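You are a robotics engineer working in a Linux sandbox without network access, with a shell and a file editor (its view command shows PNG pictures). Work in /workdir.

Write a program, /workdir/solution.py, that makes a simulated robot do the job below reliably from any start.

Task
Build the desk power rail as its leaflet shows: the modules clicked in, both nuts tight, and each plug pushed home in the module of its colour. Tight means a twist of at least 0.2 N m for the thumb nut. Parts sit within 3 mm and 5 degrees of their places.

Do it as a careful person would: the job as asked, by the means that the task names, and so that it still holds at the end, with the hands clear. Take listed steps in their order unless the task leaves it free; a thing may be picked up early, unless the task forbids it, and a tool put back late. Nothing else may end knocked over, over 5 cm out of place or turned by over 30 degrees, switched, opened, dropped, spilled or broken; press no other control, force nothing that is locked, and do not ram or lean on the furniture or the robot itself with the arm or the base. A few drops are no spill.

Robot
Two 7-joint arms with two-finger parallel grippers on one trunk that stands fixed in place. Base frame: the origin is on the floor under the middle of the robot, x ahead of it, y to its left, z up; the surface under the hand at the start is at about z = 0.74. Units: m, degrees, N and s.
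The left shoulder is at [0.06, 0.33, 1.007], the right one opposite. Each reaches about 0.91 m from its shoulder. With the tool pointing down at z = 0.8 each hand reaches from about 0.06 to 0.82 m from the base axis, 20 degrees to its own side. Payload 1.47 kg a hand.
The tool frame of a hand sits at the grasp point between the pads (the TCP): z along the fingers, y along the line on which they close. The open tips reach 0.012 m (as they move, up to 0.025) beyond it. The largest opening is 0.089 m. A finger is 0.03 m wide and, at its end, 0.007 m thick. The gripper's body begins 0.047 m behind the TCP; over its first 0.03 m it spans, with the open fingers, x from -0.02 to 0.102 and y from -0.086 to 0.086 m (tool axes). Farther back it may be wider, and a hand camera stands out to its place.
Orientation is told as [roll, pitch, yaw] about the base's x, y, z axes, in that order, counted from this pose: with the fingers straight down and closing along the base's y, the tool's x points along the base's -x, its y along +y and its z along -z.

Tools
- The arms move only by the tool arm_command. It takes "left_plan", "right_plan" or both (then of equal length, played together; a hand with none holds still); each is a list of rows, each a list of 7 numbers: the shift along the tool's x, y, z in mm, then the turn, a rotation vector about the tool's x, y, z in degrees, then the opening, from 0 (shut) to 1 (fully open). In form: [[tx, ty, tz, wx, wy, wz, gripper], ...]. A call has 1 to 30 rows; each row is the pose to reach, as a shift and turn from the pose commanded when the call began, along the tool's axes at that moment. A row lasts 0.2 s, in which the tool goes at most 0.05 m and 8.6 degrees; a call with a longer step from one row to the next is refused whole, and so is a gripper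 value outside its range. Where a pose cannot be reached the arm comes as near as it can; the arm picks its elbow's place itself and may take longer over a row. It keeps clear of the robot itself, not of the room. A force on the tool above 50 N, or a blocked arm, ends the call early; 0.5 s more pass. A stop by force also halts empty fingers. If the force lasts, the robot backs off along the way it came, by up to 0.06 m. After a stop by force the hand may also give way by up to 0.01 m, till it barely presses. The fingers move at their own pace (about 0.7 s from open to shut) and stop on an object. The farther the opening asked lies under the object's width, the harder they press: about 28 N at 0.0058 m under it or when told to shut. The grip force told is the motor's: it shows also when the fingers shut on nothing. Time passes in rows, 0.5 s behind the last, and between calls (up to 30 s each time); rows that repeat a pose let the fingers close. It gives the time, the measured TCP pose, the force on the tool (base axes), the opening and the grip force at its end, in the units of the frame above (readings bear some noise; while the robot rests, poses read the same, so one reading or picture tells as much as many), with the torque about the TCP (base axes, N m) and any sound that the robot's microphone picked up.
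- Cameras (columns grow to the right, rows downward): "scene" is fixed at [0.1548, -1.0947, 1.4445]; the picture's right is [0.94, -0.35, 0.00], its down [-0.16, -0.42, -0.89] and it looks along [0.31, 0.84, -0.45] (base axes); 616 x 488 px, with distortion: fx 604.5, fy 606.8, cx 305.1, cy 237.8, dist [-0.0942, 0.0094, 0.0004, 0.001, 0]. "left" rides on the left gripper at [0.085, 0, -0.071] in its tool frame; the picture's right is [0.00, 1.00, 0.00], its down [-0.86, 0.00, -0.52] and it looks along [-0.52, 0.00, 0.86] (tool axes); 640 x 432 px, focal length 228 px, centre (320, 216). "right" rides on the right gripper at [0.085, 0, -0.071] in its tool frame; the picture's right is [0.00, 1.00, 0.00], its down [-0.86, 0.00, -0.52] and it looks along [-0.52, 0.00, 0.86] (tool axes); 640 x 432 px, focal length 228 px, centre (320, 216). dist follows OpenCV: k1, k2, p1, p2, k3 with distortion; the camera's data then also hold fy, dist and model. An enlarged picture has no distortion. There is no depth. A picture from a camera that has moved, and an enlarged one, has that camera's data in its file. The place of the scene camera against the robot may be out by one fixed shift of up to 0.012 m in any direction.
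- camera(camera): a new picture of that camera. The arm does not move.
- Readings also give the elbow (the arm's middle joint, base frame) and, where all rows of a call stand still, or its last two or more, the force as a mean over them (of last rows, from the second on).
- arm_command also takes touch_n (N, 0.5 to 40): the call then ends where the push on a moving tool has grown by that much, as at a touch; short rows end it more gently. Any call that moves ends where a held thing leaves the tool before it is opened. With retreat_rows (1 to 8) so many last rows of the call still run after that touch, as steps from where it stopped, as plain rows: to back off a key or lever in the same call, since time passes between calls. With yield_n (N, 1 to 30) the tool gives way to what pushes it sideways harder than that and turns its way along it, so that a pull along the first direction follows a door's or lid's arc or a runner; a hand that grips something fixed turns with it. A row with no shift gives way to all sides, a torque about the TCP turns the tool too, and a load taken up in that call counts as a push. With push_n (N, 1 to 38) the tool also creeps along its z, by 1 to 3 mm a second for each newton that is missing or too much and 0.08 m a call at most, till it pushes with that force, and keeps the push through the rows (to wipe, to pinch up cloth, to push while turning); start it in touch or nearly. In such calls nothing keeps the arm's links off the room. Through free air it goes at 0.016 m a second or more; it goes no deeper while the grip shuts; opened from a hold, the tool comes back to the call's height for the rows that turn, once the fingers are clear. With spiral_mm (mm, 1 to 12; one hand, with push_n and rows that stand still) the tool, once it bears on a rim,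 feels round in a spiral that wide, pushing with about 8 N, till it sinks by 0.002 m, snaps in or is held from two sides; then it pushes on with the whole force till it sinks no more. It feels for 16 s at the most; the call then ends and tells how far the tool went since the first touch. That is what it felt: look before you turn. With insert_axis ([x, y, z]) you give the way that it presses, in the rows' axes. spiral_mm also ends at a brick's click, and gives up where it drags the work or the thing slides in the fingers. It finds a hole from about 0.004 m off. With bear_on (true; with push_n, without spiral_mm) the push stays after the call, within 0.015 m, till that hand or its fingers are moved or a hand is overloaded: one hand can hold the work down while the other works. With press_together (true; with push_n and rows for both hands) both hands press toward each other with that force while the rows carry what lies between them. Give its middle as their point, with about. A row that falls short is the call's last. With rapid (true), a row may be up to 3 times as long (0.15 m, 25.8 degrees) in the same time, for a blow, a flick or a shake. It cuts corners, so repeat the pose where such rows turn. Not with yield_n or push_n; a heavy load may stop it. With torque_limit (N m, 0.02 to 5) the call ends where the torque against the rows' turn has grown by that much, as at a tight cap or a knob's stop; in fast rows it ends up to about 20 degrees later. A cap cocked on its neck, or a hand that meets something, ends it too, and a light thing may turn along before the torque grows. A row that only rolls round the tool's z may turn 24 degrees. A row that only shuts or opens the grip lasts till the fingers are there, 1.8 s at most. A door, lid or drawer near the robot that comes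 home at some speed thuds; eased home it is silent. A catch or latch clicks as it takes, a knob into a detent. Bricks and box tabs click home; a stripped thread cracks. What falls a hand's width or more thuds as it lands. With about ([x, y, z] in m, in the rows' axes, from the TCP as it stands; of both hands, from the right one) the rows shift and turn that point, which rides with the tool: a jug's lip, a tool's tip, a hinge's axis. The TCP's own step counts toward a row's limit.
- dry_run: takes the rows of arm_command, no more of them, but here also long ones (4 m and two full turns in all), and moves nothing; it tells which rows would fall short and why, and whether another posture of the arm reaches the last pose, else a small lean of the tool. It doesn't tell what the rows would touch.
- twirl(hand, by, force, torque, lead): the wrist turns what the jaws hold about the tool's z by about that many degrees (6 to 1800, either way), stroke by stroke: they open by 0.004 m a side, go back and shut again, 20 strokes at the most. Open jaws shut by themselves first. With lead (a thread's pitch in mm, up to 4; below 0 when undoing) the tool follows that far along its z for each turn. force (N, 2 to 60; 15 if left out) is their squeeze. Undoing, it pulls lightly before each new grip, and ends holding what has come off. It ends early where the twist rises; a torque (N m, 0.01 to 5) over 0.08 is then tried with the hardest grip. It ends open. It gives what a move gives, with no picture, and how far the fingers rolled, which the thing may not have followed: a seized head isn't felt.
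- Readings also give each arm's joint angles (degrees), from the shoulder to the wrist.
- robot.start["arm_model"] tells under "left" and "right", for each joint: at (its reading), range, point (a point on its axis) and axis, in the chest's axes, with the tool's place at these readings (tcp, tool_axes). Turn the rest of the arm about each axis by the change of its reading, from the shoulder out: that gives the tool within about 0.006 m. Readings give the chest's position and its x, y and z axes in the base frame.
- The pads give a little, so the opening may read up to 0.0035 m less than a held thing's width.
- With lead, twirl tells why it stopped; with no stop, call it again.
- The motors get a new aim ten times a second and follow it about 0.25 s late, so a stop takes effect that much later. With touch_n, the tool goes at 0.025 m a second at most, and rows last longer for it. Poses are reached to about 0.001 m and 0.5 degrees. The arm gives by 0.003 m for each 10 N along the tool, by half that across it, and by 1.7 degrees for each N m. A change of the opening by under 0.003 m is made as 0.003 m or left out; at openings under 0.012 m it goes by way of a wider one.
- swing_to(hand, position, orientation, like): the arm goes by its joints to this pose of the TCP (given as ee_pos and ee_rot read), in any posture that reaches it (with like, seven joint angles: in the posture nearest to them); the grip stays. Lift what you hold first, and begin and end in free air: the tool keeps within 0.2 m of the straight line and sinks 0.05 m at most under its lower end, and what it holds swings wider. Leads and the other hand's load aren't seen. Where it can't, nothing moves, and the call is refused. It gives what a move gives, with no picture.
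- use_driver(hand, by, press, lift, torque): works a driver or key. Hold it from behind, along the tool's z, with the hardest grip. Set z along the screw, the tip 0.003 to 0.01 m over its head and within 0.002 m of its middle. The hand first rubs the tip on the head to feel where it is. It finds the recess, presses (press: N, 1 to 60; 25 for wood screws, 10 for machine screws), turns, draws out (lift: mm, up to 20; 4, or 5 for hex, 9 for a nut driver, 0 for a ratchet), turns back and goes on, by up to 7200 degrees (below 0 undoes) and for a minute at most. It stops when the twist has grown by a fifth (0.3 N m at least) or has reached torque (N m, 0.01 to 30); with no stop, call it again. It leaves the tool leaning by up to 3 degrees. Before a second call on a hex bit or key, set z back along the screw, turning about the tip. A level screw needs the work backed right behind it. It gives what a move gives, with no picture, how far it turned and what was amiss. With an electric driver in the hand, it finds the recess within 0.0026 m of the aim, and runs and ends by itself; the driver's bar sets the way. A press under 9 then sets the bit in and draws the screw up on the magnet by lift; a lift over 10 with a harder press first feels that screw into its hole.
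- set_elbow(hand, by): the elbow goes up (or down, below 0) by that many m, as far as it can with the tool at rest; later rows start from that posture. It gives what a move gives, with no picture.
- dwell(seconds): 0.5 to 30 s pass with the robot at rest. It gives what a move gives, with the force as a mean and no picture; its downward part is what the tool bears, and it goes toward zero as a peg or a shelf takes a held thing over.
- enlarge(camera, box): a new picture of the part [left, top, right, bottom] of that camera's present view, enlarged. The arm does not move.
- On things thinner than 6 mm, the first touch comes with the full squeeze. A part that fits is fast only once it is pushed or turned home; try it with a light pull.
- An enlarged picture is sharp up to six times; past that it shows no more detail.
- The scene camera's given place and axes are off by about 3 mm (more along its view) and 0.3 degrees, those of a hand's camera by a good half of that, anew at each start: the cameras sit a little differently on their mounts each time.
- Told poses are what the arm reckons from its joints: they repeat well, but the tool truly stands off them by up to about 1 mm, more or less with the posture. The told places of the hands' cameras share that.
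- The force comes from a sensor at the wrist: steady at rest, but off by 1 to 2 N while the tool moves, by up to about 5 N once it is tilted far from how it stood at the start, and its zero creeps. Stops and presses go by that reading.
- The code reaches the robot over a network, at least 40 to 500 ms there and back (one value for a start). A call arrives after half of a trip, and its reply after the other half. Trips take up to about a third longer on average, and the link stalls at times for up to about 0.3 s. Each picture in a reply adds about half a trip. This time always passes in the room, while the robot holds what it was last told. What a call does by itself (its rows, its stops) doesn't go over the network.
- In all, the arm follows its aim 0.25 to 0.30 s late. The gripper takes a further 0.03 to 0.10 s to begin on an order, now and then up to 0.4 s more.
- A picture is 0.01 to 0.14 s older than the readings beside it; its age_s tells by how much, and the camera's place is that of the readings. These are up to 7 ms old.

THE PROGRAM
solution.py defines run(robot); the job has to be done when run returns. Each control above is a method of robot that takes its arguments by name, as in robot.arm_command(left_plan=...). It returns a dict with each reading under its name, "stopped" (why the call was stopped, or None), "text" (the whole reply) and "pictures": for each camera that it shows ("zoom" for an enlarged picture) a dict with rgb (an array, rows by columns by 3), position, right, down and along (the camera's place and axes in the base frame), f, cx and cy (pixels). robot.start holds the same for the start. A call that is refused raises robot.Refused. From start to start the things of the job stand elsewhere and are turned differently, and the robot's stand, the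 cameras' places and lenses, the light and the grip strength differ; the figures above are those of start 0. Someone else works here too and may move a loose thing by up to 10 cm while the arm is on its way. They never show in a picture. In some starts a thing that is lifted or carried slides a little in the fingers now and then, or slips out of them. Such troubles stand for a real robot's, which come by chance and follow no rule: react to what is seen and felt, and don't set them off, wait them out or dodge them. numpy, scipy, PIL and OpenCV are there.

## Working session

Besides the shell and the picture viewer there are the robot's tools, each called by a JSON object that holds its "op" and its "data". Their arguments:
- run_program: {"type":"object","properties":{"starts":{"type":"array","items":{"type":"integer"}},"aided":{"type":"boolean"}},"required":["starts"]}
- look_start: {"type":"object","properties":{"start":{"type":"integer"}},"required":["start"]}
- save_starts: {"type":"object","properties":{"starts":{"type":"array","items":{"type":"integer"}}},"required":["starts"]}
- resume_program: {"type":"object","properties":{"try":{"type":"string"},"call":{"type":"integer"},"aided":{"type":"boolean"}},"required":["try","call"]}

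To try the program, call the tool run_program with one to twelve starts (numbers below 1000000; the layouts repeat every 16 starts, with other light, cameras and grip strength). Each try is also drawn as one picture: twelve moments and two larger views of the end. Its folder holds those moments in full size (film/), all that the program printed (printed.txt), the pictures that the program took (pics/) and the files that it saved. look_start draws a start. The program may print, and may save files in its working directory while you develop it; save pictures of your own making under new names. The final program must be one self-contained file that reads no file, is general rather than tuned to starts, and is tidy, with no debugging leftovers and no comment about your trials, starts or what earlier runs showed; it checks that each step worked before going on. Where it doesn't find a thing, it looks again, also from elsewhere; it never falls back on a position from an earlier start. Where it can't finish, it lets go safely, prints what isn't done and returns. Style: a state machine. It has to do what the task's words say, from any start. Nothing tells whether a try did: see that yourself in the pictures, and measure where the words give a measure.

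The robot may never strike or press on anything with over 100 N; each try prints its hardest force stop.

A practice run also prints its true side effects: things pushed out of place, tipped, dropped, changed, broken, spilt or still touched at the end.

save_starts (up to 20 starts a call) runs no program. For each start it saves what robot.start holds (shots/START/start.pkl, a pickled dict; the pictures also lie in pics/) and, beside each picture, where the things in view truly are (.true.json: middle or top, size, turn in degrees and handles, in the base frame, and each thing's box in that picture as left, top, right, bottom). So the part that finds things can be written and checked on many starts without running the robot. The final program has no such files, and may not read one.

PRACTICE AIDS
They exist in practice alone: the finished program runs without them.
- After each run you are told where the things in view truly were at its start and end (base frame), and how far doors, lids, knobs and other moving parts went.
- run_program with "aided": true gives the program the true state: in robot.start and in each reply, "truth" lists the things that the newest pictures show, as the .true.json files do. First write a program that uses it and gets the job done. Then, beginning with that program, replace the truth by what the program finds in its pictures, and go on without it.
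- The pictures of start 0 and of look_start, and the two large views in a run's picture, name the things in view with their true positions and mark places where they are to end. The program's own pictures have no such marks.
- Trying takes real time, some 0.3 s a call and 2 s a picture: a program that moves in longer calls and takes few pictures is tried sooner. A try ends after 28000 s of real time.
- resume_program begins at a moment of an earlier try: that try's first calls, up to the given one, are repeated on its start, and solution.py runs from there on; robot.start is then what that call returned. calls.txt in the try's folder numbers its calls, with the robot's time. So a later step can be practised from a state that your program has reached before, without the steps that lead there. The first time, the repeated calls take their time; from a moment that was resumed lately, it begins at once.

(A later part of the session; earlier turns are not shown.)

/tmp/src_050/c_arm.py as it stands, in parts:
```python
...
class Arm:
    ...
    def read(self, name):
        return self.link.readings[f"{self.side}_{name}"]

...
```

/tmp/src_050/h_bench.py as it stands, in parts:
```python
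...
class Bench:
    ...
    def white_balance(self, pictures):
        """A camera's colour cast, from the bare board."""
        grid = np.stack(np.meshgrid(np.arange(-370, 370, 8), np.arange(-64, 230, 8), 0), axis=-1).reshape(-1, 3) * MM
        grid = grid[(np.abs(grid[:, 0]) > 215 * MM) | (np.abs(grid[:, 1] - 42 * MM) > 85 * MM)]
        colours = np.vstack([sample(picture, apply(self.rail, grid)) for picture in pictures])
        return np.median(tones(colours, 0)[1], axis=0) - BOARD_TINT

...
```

```bash
cd /workdir && cat src/i_plan.py
```

```text
# ------------------------------------------------------ planning grasps and moves

PAD_WIDTH, HOVER, MARGINS = 32.6 * MM, 45 * MM, (14 * MM, 7 * MM)
LEAN_RANGE, DROP_ANGLE = (-35, 64), 15

# For each kind of part: the axes along which the fingers may close as it goes in, how far the hand may
# lean then, and the heights (mm) above its seat at which it is lined up, under which its lowest point has
# found the way in, and under which it is home.
Fitting = collections.namedtuple("Fitting", "axes lean entry inside home")
FITTINGS = {"module": Fitting("y", 16, 32, 10.5, 1.8), "block": Fitting("xy", 21, 42, 6, 5),
            "fascia": Fitting("y", 11, 29, 2.2, 2.2), "nut": Fitting("xy", 26, 17, 8.5, 1.8),
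            "plug": Fitting("xy", 61, 21, -1.5, 2.2)}

# `hold` is the tool's pose in the part's frame, `goal` the pose that the part is to be given.
Move = collections.namedtuple("Move", "part arm hold width opening goal final")


def hand_boxes(gap, opening=None):
    return np.concatenate([finger_boxes(gap, opening), HAND_BOXES])


def tilts(poses):
    return np.degrees(np.arccos(np.clip(-poses[..., 2, 2], -1, 1)))


def raised(poses, height):
    return np.array([shifted(T, height * way_out(T)) for T in poses])


@functools.cache
def holds(shape):
    """For each line along which the fingers can close: its name, the width, tool poses and their costs."""
    if shape is NUT:
        lines = [("x", turn(Z, yaw), 25.2 * MM, box(0, 1, (5, 15))) for yaw in range(0, 180, 30)]
    elif shape is FASCIA:
        lines = [("y", turn(Z, 90), 52 * MM, box(0, 50, (0, 11)))]
        lines += [("one bar", turn(Z, 90), 5.6 * MM, box((y, y), 50, (0, 11))) for y in (-23.2, 23.2)]
    else:
        size = shape.bounds[1] - shape.bounds[0]
        lines = []
        for axis, name in enumerate("xy" if shape is SWITCH else "xyz"):
            wide = np.array([b for b in shape.boxes if axis == 2 or b[1, axis] - b[0, axis] > size[axis] - 1.5 * MM])
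            face = np.array([wide[:, 0].min(axis=0), wide[:, 1].max(axis=0)])
            lines.append((name, np.roll(np.eye(3), -axis, axis=1), size[axis], np.roll(face, -axis, axis=1)))
    groups = []
    for name, axes, width, face in lines:
        centre, size = axes @ face.mean(axis=0), face[1] - face[0]
        points = np.array(list(itertools.product([0], *[np.linspace(-0.47, 0.47, 14)] * 2))) * size @ axes.T
        shifts = np.array(list(itertools.product(np.arange(-10.5, 11, 1.75), [0], np.arange(-14, 12, 1.5)))) * MM
        poses, costs = [], []
        for side, spin in itertools.product((1, -1), range(0, 360, 5)):
            closing, approach = side * axes[:, 0], turn(axes[:, 0], spin) @ -axes[:, 2]
            R = np.column_stack([np.cross(closing, approach), closing, approach])
            local = points @ R - shifts[:, None]
            cover = ((np.abs(local[..., 0]) < PAD_WIDTH / 2) & (local[..., 2] < 0)).mean(axis=1)
            keep = cover > (0.32 if shape is NUT else 0.2)
            poses += [pose(centre + R @ (shift - tip_depth(width) * Z), R) for shift in shifts[keep]]
            costs += list(1.5 * np.maximum(0.7 - cover[keep], 0) + np.abs(shifts[keep] / MM) @ [0.02, 0, 0.004])
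        by_its_pin = name == "z" and shape.rounding > 0
        groups.append((name, width, np.array(poses), np.array(costs) + 1.5 * by_its_pin))
    return groups


def best_of_each_turn(poses, costs):
    """Indices of the cheapest pose for each rotation, the cheapest first."""
    order = np.argsort(costs)
    keys = np.round(poses[order, :3, :3].reshape(len(order), 9), 3) + 0.0
    return order[np.sort(np.unique(keys, axis=0, return_index=True)[1])]


def tightness(gaps):
    """The cost of passing close to things; infinite where the hand would touch."""
    return np.where(gaps > 1.2 * MM, 0.8 * (1 - np.minimum(gaps / (4.5 * MM), 1)), np.inf)


class Planner:
    """Chooses grasps, resting places, viewpoints and routes that are clear and in reach."""

    def __init__(self, bench, arms):
        self.bench, self.arms = bench, arms
        self.chance, self.whim = np.random.default_rng(0), 0.0

    def vary(self, count):
        """Noise on costs, so that a retry is not the same try again."""
        return self.whim * self.chance.random(count)

    @staticmethod
    def strain(arm, poses, height=HOVER):
        """The cost of an arm's posture at these poses and above them; infinite out of reach or by the other arm."""
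        slack = arm.chain.solve(np.concatenate([poses, raised(poses, height)]))[1].reshape(2, -1).min(axis=0)
        parked = np.linspace(arm.chain.shoulder, arm.home[:3, 3], 6)[:, :2] * [1, -1]
        hand = np.array([poses[:, :2, 3] - back * poses[:, :2, 2] for back in (0, 0.25)])
        elbow_room = np.linalg.norm(hand[:, :, None] - parked, axis=-1).min(axis=(0, 2))
        slack = np.minimum(slack, (elbow_room - 0.17) / (4 * MM))
        return np.where(slack > 5, np.maximum(30 - slack, 0) / 30, np.inf)

    def grasps(self, part, margin):
        """The clear grasps of a part where it lies, in groups as `holds` gives them."""
        room = self.bench.room(part)
        for name, width, poses, costs in holds(part.shape):
            tools = part.pose @ poses
            corner = np.abs(tools[:, 2, 0]) * (PAD_WIDTH / 2 - 2 * MM)
            tips = tools[:, 2, 3] + tip_depth(width) * tools[:, 2, 2] - corner
            keep = (tilts(tools) < 62) & (np.abs(tools[:, 2, 1]) < 0.78) & (tips > part.shape.lowest(part.pose))
            if keep.any():
                tools = tools[keep]
                cost = costs[keep] + tightness(room.clearance(hand_boxes(width, width + margin), tools, 5 * MM))
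                cost += 0.012 * tilts(tools) + np.abs(tools[:, 2, 1]) + self.vary(len(cost))
                if np.isfinite(cost).any():
                    yield name, width, poses[keep][np.isfinite(cost)], cost[np.isfinite(cost)]

    def seats(self, part):
        """The poses in which a part counts as being in its place."""
        step = 30 if part.kind == "nut" else 360 if part.label or part.kind == "plug" else 180
        return [self.bench.seat(part) @ pose(R=turn(Z, yaw)) for yaw in range(0, 360, step)]

    def direct(self, part, grasps, margin):
        """The best move that takes a part straight to its seat, or None."""
        fitting, room, options = FITTINGS[part.kind], self.bench.room(part), []
        for (name, width, poses, costs), seat in itertools.product(grasps, self.seats(part)):
            keep = tilts(seat @ poses) < fitting.lean
            if name in fitting.axes and keep.any():
                tools = seat @ poses[keep]
                cost = costs[keep] + tightness(room.clearance(hand_boxes(width, width + 8 * MM), tools, 5 * MM))
                cost += 0.05 * tilts(tools) - 0.15 * tools[:, :3, 0] @ seat[:3, 0] * (part.kind == "module")
                options += [(cost[i], poses[keep][i], width, seat)
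                            for i in best_of_each_turn(tools, cost) if np.isfinite(cost[i])]
        options = sorted(options, key=first)[:150]
        if not options:
            return None
        costs, poses, widths, seats = map(np.array, zip(*options))
        totals = np.array([costs + self.strain(arm, part.pose @ poses) + 1.5 * self.strain(arm, seats @ poses)
                           + 0.3 * (arm.sign * part.pose[1, 3] < 0) for arm in self.arms])
        a, i = np.unravel_index(totals.argmin(), totals.shape)
        if np.isfinite(totals[a, i]):
            return Move(part, self.arms[a], poses[i], widths[i], widths[i] + margin, seats[i], True)

    def lean_to_seat(self, part, T):
        """How far the hand would lean to seat a part that it took up in this pose; 180 degrees if it could not."""
        actual, part.pose = part.pose, T
        move = self.direct(part, self.grasps(part, MARGINS[0]), MARGINS[0])
        part.pose = actual
        return tilts(move.goal @ move.hold) if move else 180

    @staticmethod
    def set_downs(part, width, poses):
        """For each face that these grasps can bring down: the hand's leans and their costs."""
        closing = poses[0, :3, 1]
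        across = Z if abs(closing[2]) < 0.5 else X
        hand = np.vstack([corners(b) for b in hand_boxes(width)])
        for up in (turn(closing, spin) @ across for spin in (0, 90, 180, 270)):
            rise = abs(up[2]) if part.kind == "block" else up[2]
            if part.kind == "plug" and abs(rise) > 0.5 or part.kind == "fascia" and rise < 0.5:
                continue
            wanted = np.degrees(np.arctan2(poses[:, :3, 0] @ up, -poses[:, :3, 2] @ up))
            for slant in (0,) if part.kind == "fascia" else (0, 0.5 * DROP_ANGLE, DROP_ANGLE):
                leans = wanted - slant * np.sign(wanted)
                tool_up = np.column_stack([np.sin(np.radians(leans)), 0 * leans, -np.cos(np.radians(leans))])
                part_up = np.einsum("njk,nk->nj", poses[:, :3, :3], tool_up)
                gaps = (tool_up @ hand.T).min(axis=1) + (poses[:, :3, 3] * part_up).sum(axis=1) \
                    - (part_up @ part.shape.hull.T).min(axis=1)
                costs = 10 * (1 - rise) + 0.5 * abs(up[1]) + 0.012 * np.abs(leans) + 0.025 * slant + tightness(gaps)
                yield leans, np.where((leans > LEAN_RANGE[0]) & (leans < LEAN_RANGE[1]), costs, np.inf)

    def resting_place(self, part, arm, hold, width, lean, start):
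        """A free pose on the table for the part in this hold, where an arm that reaches its seat can take it."""
        bench, seat = self.bench, self.bench.seat(part)
        room, level = bench.room(part), bench.rail[2, 3] + TABLE * MM
        spots = apply(bench.rail, np.array(list(itertools.product(range(-300, 301, 50), (-145, -205), [TABLE]))) * MM)
        others = Room(bench.known(part) + [(BOARD, bench.rail)])
        spots = spots[others.distances(spots).min(axis=1) > 55 * MM]
        above = np.array([pose(p + 0.03 * Z, hand_down(180)) for p in (seat[:3, 3] + 0.03 * Z, *spots)])
        strains = np.array([self.strain(other, above) for other in self.arms])
        onward = (strains[:, :1] + strains[:, 1:]).min(axis=0) + 2 * np.linalg.norm(spots - seat[:3, 3], axis=1)
        goals = np.array([part.shape.resting(hand_down(yaw, lean) @ hold[:3, :3].T, spot, level)
                          for spot in spots for yaw in range(0, 360, 30)]).reshape(-1, 4, 4)
        tools = goals @ hold
        costs = np.repeat(onward, 12) + 2 * np.linalg.norm(tools[:, :3, 3] - start[:3, 3], axis=1)
        costs += self.vary(len(tools)) + 0.1 * (1 - tools[:, :3, 1] @ start[:3, 1])
        costs += np.where(others.clearance(part.shape.solids, goals) > 12 * MM, 0, np.inf)
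        costs += 3 * tightness(others.clearance(hand_boxes(width, width + 12 * MM), tools) / 3)
        costs += np.where(room.clearance(HAND_BOXES, tools) > 4 * MM, 0, np.inf)
        keep = np.isfinite(costs)
        if keep.any():
            costs[keep] += 1.5 * self.strain(arm, tools[keep])
            best = [i for i in best_of_each_turn(goals, costs) if np.isfinite(costs[i])]
            if part.kind == "plug":
                best.sort(key=lambda i: costs[i] + 0.05 * self.lean_to_seat(part, goals[i]))
            return goals[best[0]] if best else None

    def transfer(self, part, grasps, margin):
        """The best move that sets a part down on the table, as nearly upright as can be, or None."""
        options = []
        for _, width, poses, costs in grasps:
            for leans, extra in self.set_downs(part, width, poses):
                options += [(costs[i] + extra[i], poses[i], width, leans[i])
                            for i in best_of_each_turn(poses, costs + extra) if np.isfinite(extra[i])]
        if not options:
            return None
        costs, poses, widths, leans = map(np.array, zip(*sorted(options, key=first)[:600]))
        totals = np.array([costs + self.strain(arm, part.pose @ poses) + 0.3 * (arm.sign * part.pose[1, 3] < 0)
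                           for arm in self.arms])
        for a, i in list(zip(*np.unravel_index(np.argsort(totals, axis=None), totals.shape)))[:8]:
            if np.isfinite(totals[a, i]):
                goal = self.resting_place(part, self.arms[a], poses[i], widths[i], leans[i], part.pose @ poses[i])
                if goal is not None:
                    return Move(part, self.arms[a], poses[i], widths[i], widths[i] + margin, goal, False)

    def next_move(self, part, may_seat=True):
        """A move that brings the part to its seat or nearer to being seated, or None."""
        for margin in MARGINS:
            grasps = list(self.grasps(part, margin))
            move = may_seat and self.direct(part, grasps, margin) or self.transfer(part, grasps, margin)
            if move:
                return move

    def put_away(self, move):
        """A place on the table for a part that is already in the hand, or None."""
        part, start = move.part, move.arm.tool
        ways = [(costs[0], leans[0]) for leans, costs in self.set_downs(part, move.width, move.hold[None])]
        for cost, lean in sorted(ways)[:3]:
            goal = self.resting_place(part, move.arm, move.hold, move.width, lean if np.isfinite(cost) else 0, start)
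            if goal is not None:
                return move._replace(goal=goal, final=False)

    def viewpoints(self, place, baseline=0.16):
        """An arm and two poses of its tool from which the camera sees the place."""
        options = []
        jitter = 0.08 * (self.vary(3) - self.whim / 2)
        for yaw, lean, back, height in itertools.product((180, 135, -135, 90, -90), (0, 15, 30, 45),
                                                         (-0.08, -0.04, 0, 0.05, 0.1, 0.15), (0.2, 0.27)):
            R = hand_down(yaw, lean)
            eyes = place + jitter + np.array([[-back, side * baseline / 2, height] for side in (-1, 1)])
            local = (place - eyes) @ R @ NOMINAL_MOUNT[:3, :3]
            if (np.abs(local[:, :2] / local[:, 2:] - [0, -0.3]) < [0.8, 0.36]).all():
                cost = abs(yaw % 360 - 180) / 90 + abs(lean - 15) / 45 + 8 * abs(back) + 30 * height
                options.append((cost, [pose(eye - R @ NOMINAL_MOUNT[:3, 3], R) for eye in eyes]))
        costs, pairs = map(np.array, zip(*options))
        tools = pairs.reshape(-1, 4, 4)
        blocked = np.where(self.bench.room().clearance(hand_boxes(FULL_GAP), tools) > 14 * MM, 0, np.inf)
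        totals = np.array([costs + (self.strain(arm, tools, 0) + blocked).reshape(-1, 2).sum(axis=1)
                           + 0.3 * (arm.sign * place[1] < 0) for arm in self.arms])
        a, i = np.unravel_index(totals.argmin(), totals.shape)
        if not np.isfinite(totals[a, i]):
            raise Setback("no view of the place is in reach")
        return self.arms[a], sorted(pairs[i], key=lambda T: apart(T, self.arms[a].aim)[0])

    def upright(self, tips, gap, yaws, present):
        """An arm, the present one if it can, and a pose of its tool with the finger tips straight down at a place."""
        tools = np.array([pose(tips + tip_depth(gap) * Z, hand_down(heading(self.bench.rail) + yaw)) for yaw in yaws])
        costs = tightness(self.bench.room().clearance(hand_boxes(gap), raised(tools, 3 * MM), 5 * MM))
        costs += [apart(T, present.aim)[1] / 500 for T in tools]
        totals = np.array([costs + self.strain(arm, tools) + 0.5 * (arm is not present) for arm in self.arms])
        a, i = np.unravel_index(totals.argmin(), totals.shape)
        if not np.isfinite(totals[a, i]):
            raise Setback("there is no room for the fingers")
        return self.arms[a], tools[i]

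    def route(self, arm, goal, load=None):
        """Rows that go up, across and down to the goal, no higher than it takes to be clear."""
        room = self.bench.room(*([load.part] if load else [])) if self.bench.rail is not None else None
        start, step, best = arm.aim, 25 * MM if load else ROW_SHIFT, (-np.inf, None)
        carried = [(hand_boxes(*sorted([arm.gap, arm.opening])), np.eye(4))]
        if load:
            carried.append((load.part.shape.solids, inverse(load.hold)))
        for lift in np.array([0, 12, 25, 40, 60, 85, 120, 160]) * MM:
            top = min(start[2, 3], goal[2, 3]) + lift
            up, over = (shifted(T, max(top - T[2, 3], 0) * Z) for T in (start, goal))
            for wind in (0, -1, 1):
                across = np.array([up, *arm.path(over, up, 15 * MM, wind)])
                if room and any(room.clearance(boxes, across @ T).min() < 12 * MM for boxes, T in carried):
                    continue
                legs = [(a, b, w) for a, b, w in ((start, up, 0), (up, over, wind), (over, goal, 0))
                        if w or apart(a, b)[0] > 0.5 * MM or apart(a, b)[1] > 0.3]
                rows = [T for a, b, w in legs for T in arm.path(b, a, step, w)] or [goal]
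                slack = arm.follows(rows)
                best = max(best, (slack, rows), key=first)
                if slack > 4:
                    return rows
        if best[0] > -20:
            return best[1]
```

```bash
cd /workdir && cat dev/lib.py | head -60; cat dev/t72.py | head -40; ls runs | tail -22; ls runs/050_start272 | head -50; cat src/b_kin.py; cat src/f_kit.py
```

```text
import pickle,time,glob,sys,os
for f in sorted(glob.glob('/workdir/src/[a-i]_*.py')): exec(compile(open(f).read(),f,'exec'))
np.set_printoptions(precision=4,suppress=True,linewidth=200)
def load(fn):
    d=pickle.load(open(fn if fn.endswith('.pkl') else fn+'.pkl','rb'))
    if 'png' in d: d['rgb']=cv2.imdecode(np.frombuffer(d['png'],np.uint8),1)[:,:,::-1].copy()
    if 'camera' not in d:
        d['camera']=pose(d['position'],Rotation.from_matrix(np.array([d['right'],d['down'],d['along']]).T).as_matrix()); d['tool']=d['camera']@inverse(NOMINAL_MOUNT); d['gap']=FULL_GAP
    p=Picture(d,d['camera'],d['tool'],d['gap']); p.extra=d.get('extra'); p.name=fn
    return p
def sheet(out,ims,cols=3,scale=1.0,gain=1.0,labels=None):
    o=[]
    for i,im in enumerate(ims):
        im=np.clip(im[:,:,::-1]*gain,0,255).astype('uint8')
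        if scale!=1: im=cv2.resize(im,None,fx=scale,fy=scale,interpolation=cv2.INTER_AREA if scale<1 else cv2.INTER_CUBIC)
        im=np.ascontiguousarray(im)
        if labels: cv2.putText(im,str(labels[i]),(4,14),0,0.45,(0,255,255),1)
        o.append(im)
    H=max(i.shape[0] for i in o);W=max(i.shape[1] for i in o)
    o=[cv2.copyMakeBorder(i,0,H-i.shape[0],0,W-i.shape[1],0) for i in o]
    while len(o)%cols: o.append(np.zeros_like(o[0]))
    cv2.imwrite('/workdir/view/'+out+'.png',np.vstack([np.hstack(o[i:i+cols]) for i in range(0,len(o),cols)]))
def overlay(pic,items,up=1,gain=1.0,screens=no_screens):
    im=np.clip(pic.rgb*gain,0,255).astype('uint8')
    if up!=1: im=cv2.resize(im,None,fx=up,fy=up,interpolation=cv2.INTER_CUBIC)
    for shape,T in items:
        l=visible_edges(shape,T,pic,screens)
        if not len(l): continue
        m,s,w,ln=measure(l,T,pic,0.6*MM)
        for uv,mm,ss in zip(pic.project(apply(T,l[:,:3])),m,s):
            ok=ss*np.exp(-(mm/0.36/MM)**2)
            cv2.circle(im,tuple(np.round(((uv+0.5)*up-0.5)*16).astype(int)),20,(0,255,255) if ok>0.3 else (255,0,255),-1,cv2.LINE_AA,4)
    return im
def all_lines(shape,eye):
    h=shape.hides; shape.hides=lambda e,p,g=0: np.zeros(len(p),bool)
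    l=shape.edges(eye); shape.hides=h
    return l
def bundle(make,par,free,inst,reaches=(1.2,0.8,0.6,0.5,0.5,0.4,0.4),screens=no_screens,verbose=True,psig=3.0):
    """inst: list of dict(pics,T,leeway,prior)"""
    par=dict(par); par0=dict(par)
    for reach in np.array(reaches)*MM:
        sh=make(**par); pert=[make(**{**par,k:par[k]+1e-4}) for k in free]
        H=np.eye(len(free))/psig**2; g=np.array([par0[k]-par[k] for k in free])/psig**2; back=[]; sc=[]
        for I in inst:
            T=I['T']; Js=[];Ms=[];Ws=[];F=[]
            for p in I['pics']:
                eye=apply(inverse(T),p.eye); L=all_lines(sh,eye)
                P=apply(T,L[:,:3]); uv=p.project(P)
                keep=~sh.hides(eye,L[:,:3])&((uv>4)&(uv<p.size-5)).all(1)
                for s,S,m in screens(p): keep&=~s.hides(apply(inverse(S),p.eye),apply(inverse(S),P),m)
                if keep.sum()<3: continue
                miss,st,ways,ln=measure(L[keep],T,p,reach)
                D=[]
                for q in pert:
                    L2=all_lines(q,eye)
                    D.append((((L2[keep,:3]-L[keep,:3])@T[:3,:3].T)*ways).sum(1)/1e-4 if len(L2)==len(L) else np.zeros(keep.sum()))
                lev=(L[keep,:3]-sh.middle)@T[:3,:3].T
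                Js.append(np.column_stack([ways,np.cross(lev,ways)]+D)); Ms.append(miss); Ws.append(ln*st/(1+(miss/(0.5*reach))**2)**2/(1.5*reach)**2)
                F.append((st*np.exp(-(miss/0.36/MM)**2)@ln/ln.sum()))
            J=np.vstack(Js);M=np.concatenate(Ms);W=np.concatenate(Ws); I['score']=np.mean(F)
exec(open('/workdir/dev/lib.py').read())
ims=[];lab=[]
for arg in sys.argv[1:]:
    r,a=arg.split('@'); a=int(a); d='/workdir/runs/%s/'%r
    e=[x[3] for x in states(d) if x[2]==a and x[0]=='SURVEY'][0]
    s,b=snap(d+'s%04d_SURVEY.pkl'%a); part=b.parts[12]; pics=[load(f) for f in pics_after(d,a,e)]
    sc,T=b.find_fascia(part,pics); scr=b.screens(T[:3,3],part,span=0.3)
    o=inverse(b.rail)@T; print(arg,sc,(o[:3,3]/MM).round(1),rotvec(o[:3,:3]).round(1),'fit',fit(FASCIA,T,pics,FINE,screens=scr)[1],'ends',ends_found(T,pics,scr),[t for p in pics for t in p.extra or [] if 'fascia' in t['name']][:1])
    for p in (pics[0],pics[4]):
        ims.append(overlay(p,[(FASCIA,T)],1,screens=scr)); lab.append(arg+' %.2f'%sc)
sheet('show',ims,cols=2,labels=lab)
048_start266
049_start266
050_start272
050_start273
050_start274
050_start275
050_start276
050_start277
050_start278
050_start282
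051_start283
051_start284
051_start285
051_start286
051_start287
051_start288
051_start289
051_start290
051_start291
051_start292
051_start293
051_start294
calls.txt
film
film.png
log.txt
p0004.pkl
p0005.pkl
p0008.pkl
p0009.pkl
p0016.pkl
p0017.pkl
p0022.pkl
p0023.pkl
p0026.pkl
p0027.pkl
p0029.pkl
p0031.pkl
p0033.pkl
p0036.pkl
p0038.pkl
p0040.pkl
p0042.pkl
p0044.pkl
p0046.pkl
p0049.pkl
p0051.pkl
p0053.pkl
p0055.pkl
p0058.pkl
p0060.pkl
p0062.pkl
p0066.pkl
p0068.pkl
p0070.pkl
p0076.pkl
p0078.pkl
p0080.pkl
p0082.pkl
p0085.pkl
p0090.pkl
p0092.pkl
p0094.pkl
p0097.pkl
p0099.pkl
p0101.pkl
p0108.pkl
p0110.pkl
p0121.pkl
p0123.pkl
p0127.pkl
p0129.pkl


# -------------------------------------------------------------- kinematics

class Kinematics:
    """One arm's chain, solved for many poses at once (angles in radians)."""

    def __init__(self, model, chest):
        self.q0 = np.radians(model["at"])
        self.low, self.high = np.radians(model["range"]).T
        self.axes = unit(np.array(model["axis"]) @ chest[:3, :3].T)
        self.points = apply(chest, model["point"])
        self.tool = chest @ pose(model["tcp"], np.array(model["tool_axes"]).T)
        self.shoulder = self.points[0]

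    def forward(self, q):
        """Tool rotations and places, and each joint's axis and point."""
        n = len(q)
        R, t = np.tile(np.eye(3), (n, 1, 1)), np.zeros((n, 3))
        axes, points = np.empty((n, 7, 3)), np.empty((n, 7, 3))
        for j, (a, p) in enumerate(zip(self.axes, self.points)):
            axes[:, j], points[:, j] = R @ a, R @ p + t
            K = np.cross(np.eye(3), a)
            d = (q[:, j] - self.q0[j])[:, None, None]
            R = R @ (np.eye(3) + np.sin(d) * K + (1 - np.cos(d)) * (K @ K))
            t = points[:, j] - R @ p
        return R @ self.tool[:3, :3], R @ self.tool[:3, 3] + t, axes, points

    def converge(self, targets, q, rounds, settle=0.3):
        """Damped least squares that draws the elbow upward; gives joints and misses."""
        q = q.copy()
        for _ in range(rounds + 1):
            R, t, axes, points = self.forward(q)
            spin = Rotation.from_matrix(targets[:, :3, :3] @ R.transpose(0, 2, 1)).as_rotvec()
            miss = np.hstack([targets[:, :3, 3] - t, 0.2 * spin])
            J = np.concatenate([np.cross(axes, t[:, None] - points), 0.2 * axes], axis=2)
            size = np.linalg.norm(miss, axis=1)
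            damping = (1e-5 + 0.05 * size ** 2)[:, None, None] * np.eye(6)
            pull = np.zeros_like(q)
            pull[:, 2] = -settle * q[:, 2]
            rest = miss - np.einsum("njk,nj->nk", J, pull)
            step = pull + (J @ np.linalg.solve(J.transpose(0, 2, 1) @ J + damping, rest[..., None]))[..., 0]
            step *= np.minimum(1, 0.5 / (np.abs(step).max(axis=1, keepdims=True) + 1e-9))
            q[:, :6] = np.clip(q + step, self.low, self.high)[:, :6]
            q[:, 6] += step[:, 6]
        return q, size

    def slack(self, q):
        """Least room left to a joint's end (degrees) or to the stretched or folded arm (mm)."""
        ends = np.degrees(np.minimum(q - self.low, self.high - q)).min(axis=1)
        wrist = self.forward(q)[3][:, 4] - self.shoulder
        stretch, fold = 0.648 - np.linalg.norm(wrist, axis=1), np.hypot(*wrist[:, :2].T) - 0.17
        return np.minimum(ends, np.minimum(stretch, fold) / MM)

    def solve(self, targets):
        """An elbow-up posture for each target and its slack (negative: out of reach)."""
        targets = np.asarray(targets)
        wrist = targets[:, :3, 3] - 0.25 * targets[:, :3, 2] - self.shoulder
        q = np.tile(np.radians([0.0, 10, 0, 80, 0, 70, 0]), (len(targets), 1))
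        q[:, 0] = np.arctan2(wrist[:, 1], wrist[:, 0]) * self.axes[0][2]
        R = self.forward(q)[0]
        twist = Rotation.from_matrix(R.transpose(0, 2, 1) @ targets[:, :3, :3]).as_quat()
        q[:, 6] += 2 * np.arctan2(twist[:, 2], twist[:, 3]) * np.sign(self.axes[6] @ self.tool[:3, 2])
        q, miss = self.converge(targets, q, 25)
        q[:, 6] = (q[:, 6] + np.pi) % (2 * np.pi) - np.pi
        return q, np.where(miss < 1 * MM, self.slack(q), -1.0)


# ------------------------------------------------------ the kit and its bench
# Sizes are in mm. The rail's frame lies on the board under the rail's middle, with x
# leading away from the mains end and y toward the leaflet. A part's frame lies under
# its middle and has the rail's axes once the part is in its place.

RAIL_GUESS = pose([0.55, 0, 0.758], turn(Z, -90))
TABLE, FLOOR, STUD_X, STUD_TOP = -18.0, 5.0, 181.0, 43.0
MODULE_HEIGHT, BLOCK_HEIGHT, PLATE, HOLDER_TOP, HOLDER_Y = 28.0, 22.0, 3.0, 20.0, 180.0
RIDGES = (-161, -115, -69, -23, 23, 46, 69, 92, 115, 138, 161)

RAIL = Shape(
    boxes=[box(400, (s * 23, s * 26)[::s], (0, 13.4)) for s in (-1, 1)]
    + [box(400, (s * 24.5, s * 26)[::s], (0, 15.8)) for s in (-1, 1)],
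    drums=[box((s * STUD_X - 3, s * STUD_X + 3), 6, (FLOOR, STUD_TOP - 1)) for s in (-1, 1)],
    marks=[crosswise([x + s * 1.77 for x in RIDGES for s in (-1, 1)], 21, FLOOR),
           *(lengthwise(196, y, z) for y, z in ((23, FLOOR), (23, 13.4), (24.5, 15.8), (26, 15.8))),
           *(ring(s * STUD_X, 0, STUD_TOP, 4, 12) for s in (-1, 1))],
    bare=True)

NESTED_RAIL = Shape(
    boxes=[*RAIL.boxes, *(box(420, (s * 26.4, s * 37)[::s], (0, 7.4)) for s in (-1, 1)),
           *(box((s * 200.7, s * 210.2)[::s], 74, (0, 7.4)) for s in (-1, 1))],
    drums=RAIL.drums,
    marks=[RAIL.marks, crosswise([-210.2, -200.7, 200.7, 210.2], 22, 7.4), lengthwise(196, 37, 7.4)],
    bare=True)

FASCIA_ENDS = Shape(
    boxes=[box(400, (s * 20.4, s * 26)[::s], (8, 11)) for s in (-1, 1)]
    + [box(400, (s * 23, s * 26)[::s], (0, 8)) for s in (-1, 1)]
    + [box((s * 162, s * 200)[::s], 52, (8, 11)) for s in (-1, 1)],
    marks=[crosswise([-200, 200], 24, 11, 1.5 * MM), crosswise([-162, 162], 19, 11, 1.5 * MM),
           *(ring(s * STUD_X, 0, 11, 8) for s in (-1, 1))],
    bare=True)

FASCIA = Shape(
    boxes=FASCIA_ENDS.boxes,
    marks=[lengthwise(198, 26, 11), lengthwise(198, 26, 0), lengthwise(160, 20.4, 11), FASCIA_ENDS.marks],
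    bare=True)

BLOCK = Shape([box(33.5, 44.5, (2.2, BLOCK_HEIGHT)), box(30, 41, (0, 2.2))],
              marks=[ring(0, 0, z, 7.6) for z in (0, BLOCK_HEIGHT)])
NUT = Shape(drums=[box(25.2, 25.2, (5, 15)), box(14, 14, (0, 5))], marks=[ring(0, 0, z, 6.5) for z in (0, 15)])


def module(width, marks=(), extra=()):
    return Shape([box(width - 0.8, 44.8, (0.1, 21.6)), box(width, 39.3, (9.3, MODULE_HEIGHT)), *extra], marks=marks)


def port(x, y):
    return module(22.2, [frame(x, y, MODULE_HEIGHT)])


def plug(x, y, height, rounding, pin):
    return Shape([box(x, y, (0, height)), pin], rounding=rounding * MM)


SOCKET = module(44.9, [ring(0, 0, MODULE_HEIGHT, 34.6, 40), *(ring(0, y, MODULE_HEIGHT, 5.4, 10) for y in (-9.5, 9.5))])
SWITCH = module(44.9, extra=[box(15.4, 25.4, (MODULE_HEIGHT, 31.6))])
JACK = module(22.2, [ring(0, 0, MODULE_HEIGHT, 4, 10)])
CHARGER = Shape([box(24, 35.9, (0, 34.1))], [box(4, (y - 2, y + 2), (-16, 0)) for y in (-9.5, 9.5)], rounding=3.3 * MM)
USB_STICK = plug(8.9, 17.6, 27.3, 2.5, box(4.5, 12, (-10, 0)))
TESTER = plug(13.3, 15.4, 29.1, 1.9, box(8, 11.6, (-12, 0)))
VIDEO_STICK = plug(11.5, 25.5, 40.6, 2.7, box(4.5, 14, (-8.5, 0)))

# Each colour's line from glare to shade, as log ratios of red to green and green to blue against a neutral grey.
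COLOURS = {"red": ((0.5, 0), (1.2, 0.1), (1.5, 0.5)), "orange": ((0.47, 0.34), (0.59, 0.7), (0.71, 1.5), (0.7, 2.4)),
           "yellow": ((0.12, 0.55), (0.18, 0.9), (0.2, 2.4)),
           "gold": ((-0.01, 0.25), (0.06, 0.55), (0.31, 1.15), (0.33, 2.4)),
           "green": ((-0.28, 0.27), (-1.2, 0.95)), "blue": ((-0.12, -0.34), (-0.3, -0.52), (-1.1, -0.8)),
           "purple": ((0.19, -0.32), (0.3, -0.55), (0.8, -0.9))}
WOOD_LIKE = ("orange", "yellow", "gold")


class Part:
    """One loose thing of the kit: what it is, where it belongs and where it was last seen."""

    def __init__(self, name, kind, colour, shape, x, z, label=None, stand=None):
        self.name, self.kind, self.colour, self.shape = name, kind, colour, shape
        self.seat = pose(np.array([x, 0, z]) * MM)
        self.label, self.stand, self.looks = label, stand, (shape, colour)
        self.pose = self.last_seen = None
        self.sure_of_way = self.delivered = self.fast = self.placed = False

    @property
    def middle(self):
        return apply(self.pose, self.shape.middle)

    def forget(self):
        if self.pose is not None:
            self.last_seen, self.pose = self.middle, None


def leaflet_parts():
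    """The parts in the order of the leaflet's steps."""
    top = FLOOR + MODULE_HEIGHT
    plate = FLOOR + BLOCK_HEIGHT + PLATE
    return [
        Part("switch module", "module", "black", SWITCH, -138, FLOOR),
        Part("first white socket module", "module", "white", SOCKET, -92, FLOOR),
        Part("second white socket module", "module", "white", SOCKET, -46, FLOOR),
        Part("red socket module", "module", "red", SOCKET, 0, FLOOR, label="middle"),
        Part("blank module", "module", "white", module(22.2), 34.5, FLOOR),
        Part("usb module", "module", "orange", port(5.8, 13.3), 57.5, FLOOR, label="end"),
        Part("phone module", "module", "yellow", port(7.8, 10.4), 80.5, FLOOR, label="end"),
        Part("network module", "module", "blue", port(9.2, 12.9), 103.5, FLOOR, label="end"),
        Part("audio module", "module", "green", JACK, 126.5, FLOOR, label="end"),
        Part("video module", "module", "purple", port(5.8, 15.3), 149.5, FLOOR, label="end"),
        Part("first end block", "block", "grey", BLOCK, -STUD_X, FLOOR),
        Part("second end block", "block", "grey", BLOCK, STUD_X, FLOOR),
        Part("fascia", "fascia", "grey", FASCIA, 0, plate - 11),
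        Part("first thumb nut", "nut", "gold", NUT, -STUD_X, plate),
        Part("second thumb nut", "nut", "gold", NUT, STUD_X, plate),
        Part("red charger", "plug", "red", CHARGER, 0, top, stand=-300),
        Part("usb stick", "plug", "orange", USB_STICK, 57.5, top, stand=-240),
        Part("network tester", "plug", "blue", TESTER, 103.5, top, stand=-185),
        Part("video stick", "plug", "purple", VIDEO_STICK, 149.5, top, stand=-130),
    ]


BOARD = Shape([box((-386, 390), (-76, 243), (-60, 0))], bare=True)
HOLDER = Shape([box((-325, -110), (155, 205), (0, HOLDER_TOP))])
CHANNEL = Shape([*NESTED_RAIL.boxes, box(400, 46, (0, FLOOR))], RAIL.drums, bare=True)
CLOTH = Shape([box((-800, -412), (-140, 235), (-60, TABLE + 4))], bare=True)
FURNITURE = Shape([box((-800, 540), (-335, 258), (-80, TABLE)), box((560, 900), (-230, 300), (-80, 130))], bare=True)
LEAFLET = Shape([box(1400, (0, 420), (-40, 0))], bare=True)
LEAFLET_FOOT = pose(np.array([0, 256, TABLE]) * MM, turn(X, 60))
SEARCH_AREA = box((-560, 545), (-320, 256), 2000)


def tip_depth(gap):
    """How far the finger tips reach beyond the TCP at this opening."""
    return np.sqrt(0.055 ** 2 - (0.035465 - (FULL_GAP - gap) / 2) ** 2) - 0.030039


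def finger_boxes(gap, opening=None):
    """Pad, finger and two links on each side, over all gaps from `gap` up to `opening`."""
    opening = gap if opening is None else opening
    inner, outer, tip, back = gap / MM / 2, opening / MM / 2, tip_depth(gap) / MM - 1, tip_depth(opening) / MM - 1
    sizes = [(32.6, 0, 6.5, -38, 0), (17, 6, 12, -42, -7.5), (26, 0, 30, -70, -42), (26, 30, 48, -90, -53)]
    return np.array([box(x, (s * (inner + y0), s * (outer + y1))[::s], (back + z0, tip + z1))
                     for x, y0, y1, z0, z1 in sizes for s in (-1, 1)])


HAND_BOXES = np.array([box((-23, 29), 104, (-85, -47)), box(76, 104, (-160, -85)), box((-58, -30), 38, (-124, -82)),
                       box((73, 109), 50, (-102, -66)), box((30, 85), 30, (-130, -90)), box(100, 100, (-280, -160))])


def finger_shape(gap):
    return Shape([*finger_boxes(gap), box((-23, 29), 104, (-70, -47))], bare=True)


FINGER_TIPS = Shape([box(1, 1, (-60, -59))], bare=True, marks=[
    stroke(np.array(a) * [MM, s * MM, MM], np.array(b) * [MM, s * MM, MM], spacing * MM) for s in (-1, 1)
    for a, b, spacing in (((16.3, 50.8, -2), (16.3, 50.8, 8), 0.5), ((15.3, 47.2, 10.6), (15.3, 49.8, 10.6), 0.15),
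                          ((-11, 44.4, 11), (11, 44.4, 11), 1.0), ((-15, 44.4, -8), (-15, 44.4, 7), 0.8))])
```

```bash
cd /workdir && sed -n 60,200p dev/lib.py | grep -n "^def " -A9 | head -70; grep -v "^    #" runs/050_start272/log.txt | head -30 | cut -c1-200
```

```text
15:def finger_marks(px=15,pz=11,bx=16.3,bt=6.4,cz=10.6,py=0,g=44.4):
16-    m=[]
17-    for s in (-1,1):
18-        P=lambda x,y,z: np.array([x,s*(g+y),z])*MM
19-        m+=[stroke(P(bx,bt,-2),P(bx,bt,8),0.5*MM),stroke(P(15.3,2.8,cz),P(15.3,5.4,cz),0.15*MM),
20-            stroke(P(-11,py,pz),P(11,py,pz),1.0*MM),stroke(P(-px,py,-8),P(-px,py,7),0.8*MM)]
21-    return Shape([box(1,1,(-60,-59))],marks=m,bare=True)
22-_mounts={}
23:def mount_of(d,h):
24-    if (d,h) not in _mounts:
25-        pics=[load(d+f'fing_{h}_{k}') for k in 'ab']
26-        for p in pics: p.camera=NOMINAL_MOUNT
27-        T,s=max((fit(finger_marks(),pose(NOMINAL_MOUNT[:3,2]*k*MM),pics,WIDE+FINE,leeway=[5,5,5,.15,.15,.15]) for k in (-3,0,3)),key=lambda x:x[1])
28-        _mounts[d,h]=(inverse(T)@NOMINAL_MOUNT,T,s,pics)
29-    return _mounts[d,h]
30:def cload(f):
31-    p=load(f); h='left' if 'left' in os.path.basename(f) else 'right'
32-    p.camera=p.tool@mount_of(os.path.dirname(f)+'/',h)[0]; p.hand=h
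33-    return p
34:def truth_of(d):
35-    return pickle.load(open(d+'truth.pkl','rb'))
36:def rail_truth(d):
37-    c=[t for t in truth_of(d) if t['name']=='red charger'][0]['centre']
38-    return pose([c[0]-0.18,c[1]-0.3,0.758],turn(Z,-90))
39:def ortho(p,T,xr,yr,z,res=0.25,grid=10):
40-    xs=np.arange(xr[0],xr[1],res); ys=np.arange(yr[1],yr[0],-res)
41-    G=np.stack(list(np.meshgrid(xs,ys))+[np.full((len(ys),len(xs)),z)],-1)*MM
42-    im=cv2.remap(p.rgb,p.project(apply(T,G)).astype(np.float32),None,cv2.INTER_CUBIC)
43-    if grid:
44-        for x in range(int(np.ceil(xr[0]/grid))*grid,int(xr[1]),grid):
45-            u=int(round((x-xr[0])/res)); cv2.line(im,(u,0),(u,8),(0,255,255)); cv2.putText(im,str(x),(u-10,20),0,0.35,(0,255,255))
46-        for y in range(int(np.ceil(yr[0]/grid))*grid,int(yr[1]),grid):
47-            v=int(round((yr[1]-y)/res)); cv2.line(im,(0,v),(8,v),(0,255,255)); cv2.putText(im,str(y),(10,v+4),0,0.35,(0,255,255))
48-    return im
49:def tri(obs):
50-    A=np.zeros((3,3));b=np.zeros(3)
51-    for p,uv in obs:
52-        r=unit(p.rays(np.array(uv,float))); P=np.eye(3)-np.outer(r,r); A+=P; b+=P@p.eye
53-    x=np.linalg.solve(A,b)
54-    return x,[np.round(p.project(x)-uv,1) for p,uv in obs]
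55:def board_points():
56-    g=lambda xr,yr: [[x,y,0] for x in np.arange(*xr,8) for y in np.arange(*yr,8)]
57-    return np.array(g((-380,380),(-70,-42))+g((-380,380),(42,64))+g((-100,380),(130,235))+g((-380,-215),(-42,140))+g((215,380),(-42,140)))*MM
58-_bal={}
59:def bload(f):
60-    p=cload(f); d=os.path.dirname(f)+'/'
61-    if (d,p.hand) not in _bal:
62-        c=np.vstack([sample(cload(g),apply(rail_truth(d),board_points())) for g in glob.glob(d+f'survey_{p.hand}*')])
63-        _bal[d,p.hand]=np.median(tones(c,0)[1],0)-BOARD_TINT
64-    p.balance=_bal[d,p.hand]
65-    return p
66:def part_named(n):
67-    return [p for p in leaflet_parts() if p.name.endswith(n)][0]
68:def levels_at(T,place):
69-    l=apply(inverse(T),place)[:2]; out=np.max(np.maximum(BOARD.bounds[0,:2]-l,l-BOARD.bounds[1,:2]))
70-    return [0.758+z*MM for z,ok in ((TABLE,out>-0.035),(0,out<0.02)) if ok]
71-_load=load
72:def load(fn):
73-    p=_load(fn); d=pickle.load(open(fn if fn.endswith('.pkl') else fn+'.pkl','rb'))
74-    if 'balance' in d: p.balance=np.array(d['balance'])
75-    return p
76:def snap(f):
77-    s=pickle.load(open(f,'rb')); b=Bench(); b.rail=s['rail']
78-    for p,d in zip(b.parts,s['parts']): vars(p).update(d)
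79-    return s,b
80:def pics_after(d,call,upto):
81-    return [f for f in sorted(glob.glob(d+'p*.pkl')) if call<int(f[-8:-4])<=upto]
82:def states(d):
83-    out=[]
84-    for l in open(d+'log.txt'):
PREPARE   call 0 t0 real 0
  calibrate True [-0.4  0.3  0.1] r[-0. -0. -0.]
  calibrate True [0.6 0.1 5.4] r[-0. -0. -0.]
FIND_RAIL   call 9 t21 real 16
  !!SETBACK FIND_RAIL  INJ
RECOVER   call 10 t24 real 18
PREPARE   call 11 t26 real 19
  calibrate True [-0.4  0.3  0.1] r[-0. -0. -0.]
  !!SETBACK PREPARE  INJ
RECOVER   call 18 t41 real 29
PREPARE   call 18 t41 real 29
  calibrate True [-0.4  0.3  0.1] r[-0. -0. -0.]
  calibrate True [0.6 0.1 5.3] r[-0. -0. -0.]
FIND_RAIL   call 27 t56 real 42
  find_rail 0.50 [529.7  64.6 758.4] r[  0.  -0. -90.]
  fit find_rail 0.57 moved [-0.1  0.1 -1. ] 0.0 deg
  rail [529.6  64.7 757.4] r[ -0.   -0.  -90.1]
SURVEY   call 38 t82 real 62
  find_fascia 0.75 [625.2  65.6 756.9] r[  0.5  -0.4 -90.1]
  examine switch module 0.59 [688.  444.4 773.1] tilt 0
  examine switch module 0.00 [462.3 286.7 764.8] tilt 175
  examine switch module 0.12 [790.3 621.4 783.1] tilt 118
  examine switch module 0.10 [ 786.3 -224.7  768.7] tilt 62
  examine second white socket module 0.52 [705.2 105.7 771.4] tilt 0
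  examine second white socket module 0.29 [ 691.8 -342.1  770.2] tilt 83
  examine second white socket module 0.56 [604.1 444.8 762.6] tilt 178
  examine second white socket module 0.17 [718.6 523.7 765.2] tilt 91
  examine red socket module 0.49 [462.1 286.7 771.5] tilt 0
  examine red socket module 0.21 [689.6 434.3 767.3] tilt 81
  examine blank module 0.44 [713.6 110.8 771. ] tilt 72
```

```bash
cd /workdir && python3 - <<'E'
s=open('dev/mem.py').read()
s=s.replace("sc,T=b.find_fascia","for g in (pics[:4],pics[4:]):\n    w=b.white_balance(g)\n    for p in g: p.balance=w\ndel g\nsc,T=b.find_fascia")
open('dev/mem.py','w').write(s)
E
python3 dev/mem.py /tmp/mem_a.pkl
```

```text
import                             rss 94 anon 46 peak 94  0.6s
find_rail                          rss 113 anon 59 peak 248  1.5s
load 8                             rss 116 anon 61 peak 116  0.1s
find_fascia                        rss 175 anon 120 peak 175  2.6s
holder                             rss 175 anon 120 peak 175  0.0s
find_missing                       rss 215 anon 160 peak 215  32.6s
strays                             rss 215 anon 160 peak 215  0.6s
pics gone                          rss 215 anon 160 peak 215  0.0s
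plan switch module                 rss 224 anon 168 peak 224  1.6s
plan first white socket module     rss 231 anon 175 peak 231  2.2s
plan second white socket module    rss 231 anon 175 peak 231  1.1s
plan red socket module             rss 231 anon 175 peak 231  1.0s
plan blank module                  rss 246 anon 189 peak 254  2.0s
plan usb module                    rss 252 anon 196 peak 252  2.2s
plan phone module                  rss 253 anon 196 peak 253  1.9s
plan network module                rss 253 anon 196 peak 253  1.8s
plan audio module                  rss 264 anon 208 peak 264  1.9s
plan video module                  rss 273 anon 217 peak 273  1.9s
plan first end block               rss 284 anon 227 peak 284  2.1s
plan second end block              rss 290 anon 234 peak 290  1.4s
plan fascia                        rss 290 anon 234 peak 290  1.1s
plan first thumb nut               rss 285 anon 228 peak 465  8.8s
plan second thumb nut              rss 285 anon 228 peak 557  8.9s
plan red charger                   rss 294 anon 238 peak 355  2.9s
plan usb stick                     rss 302 anon 245 peak 349  2.6s
plan network tester                rss 311 anon 254 peak 361  2.7s
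plan video stick                   rss 355 anon 298 peak 392  3.2s
viewpoints                         rss 355 anon 298 peak 355  0.1s
[[26076, 25400], [26076, 25400, 27456], [26076, 25400, 27456], [26076, 25400, 27456], [26076, 22504, 25480], [26076, 22504, 25480], [26076, 22504, 25480], [26076, 22504, 25480], [26076, 22504, 25480], [26076, 22504, 25480], [25200, 24028, 26600], [25200, 24028, 26600], [24840, 24840, 24840], [16484, 16484, 16484, 16484, 16484, 16484], [16484, 16484, 16484, 16484, 16484, 16484], [25864, 24668, 24752], [22960, 21896, 20232], [22800, 22572, 20620], [25412, 24100, 21844]]
```

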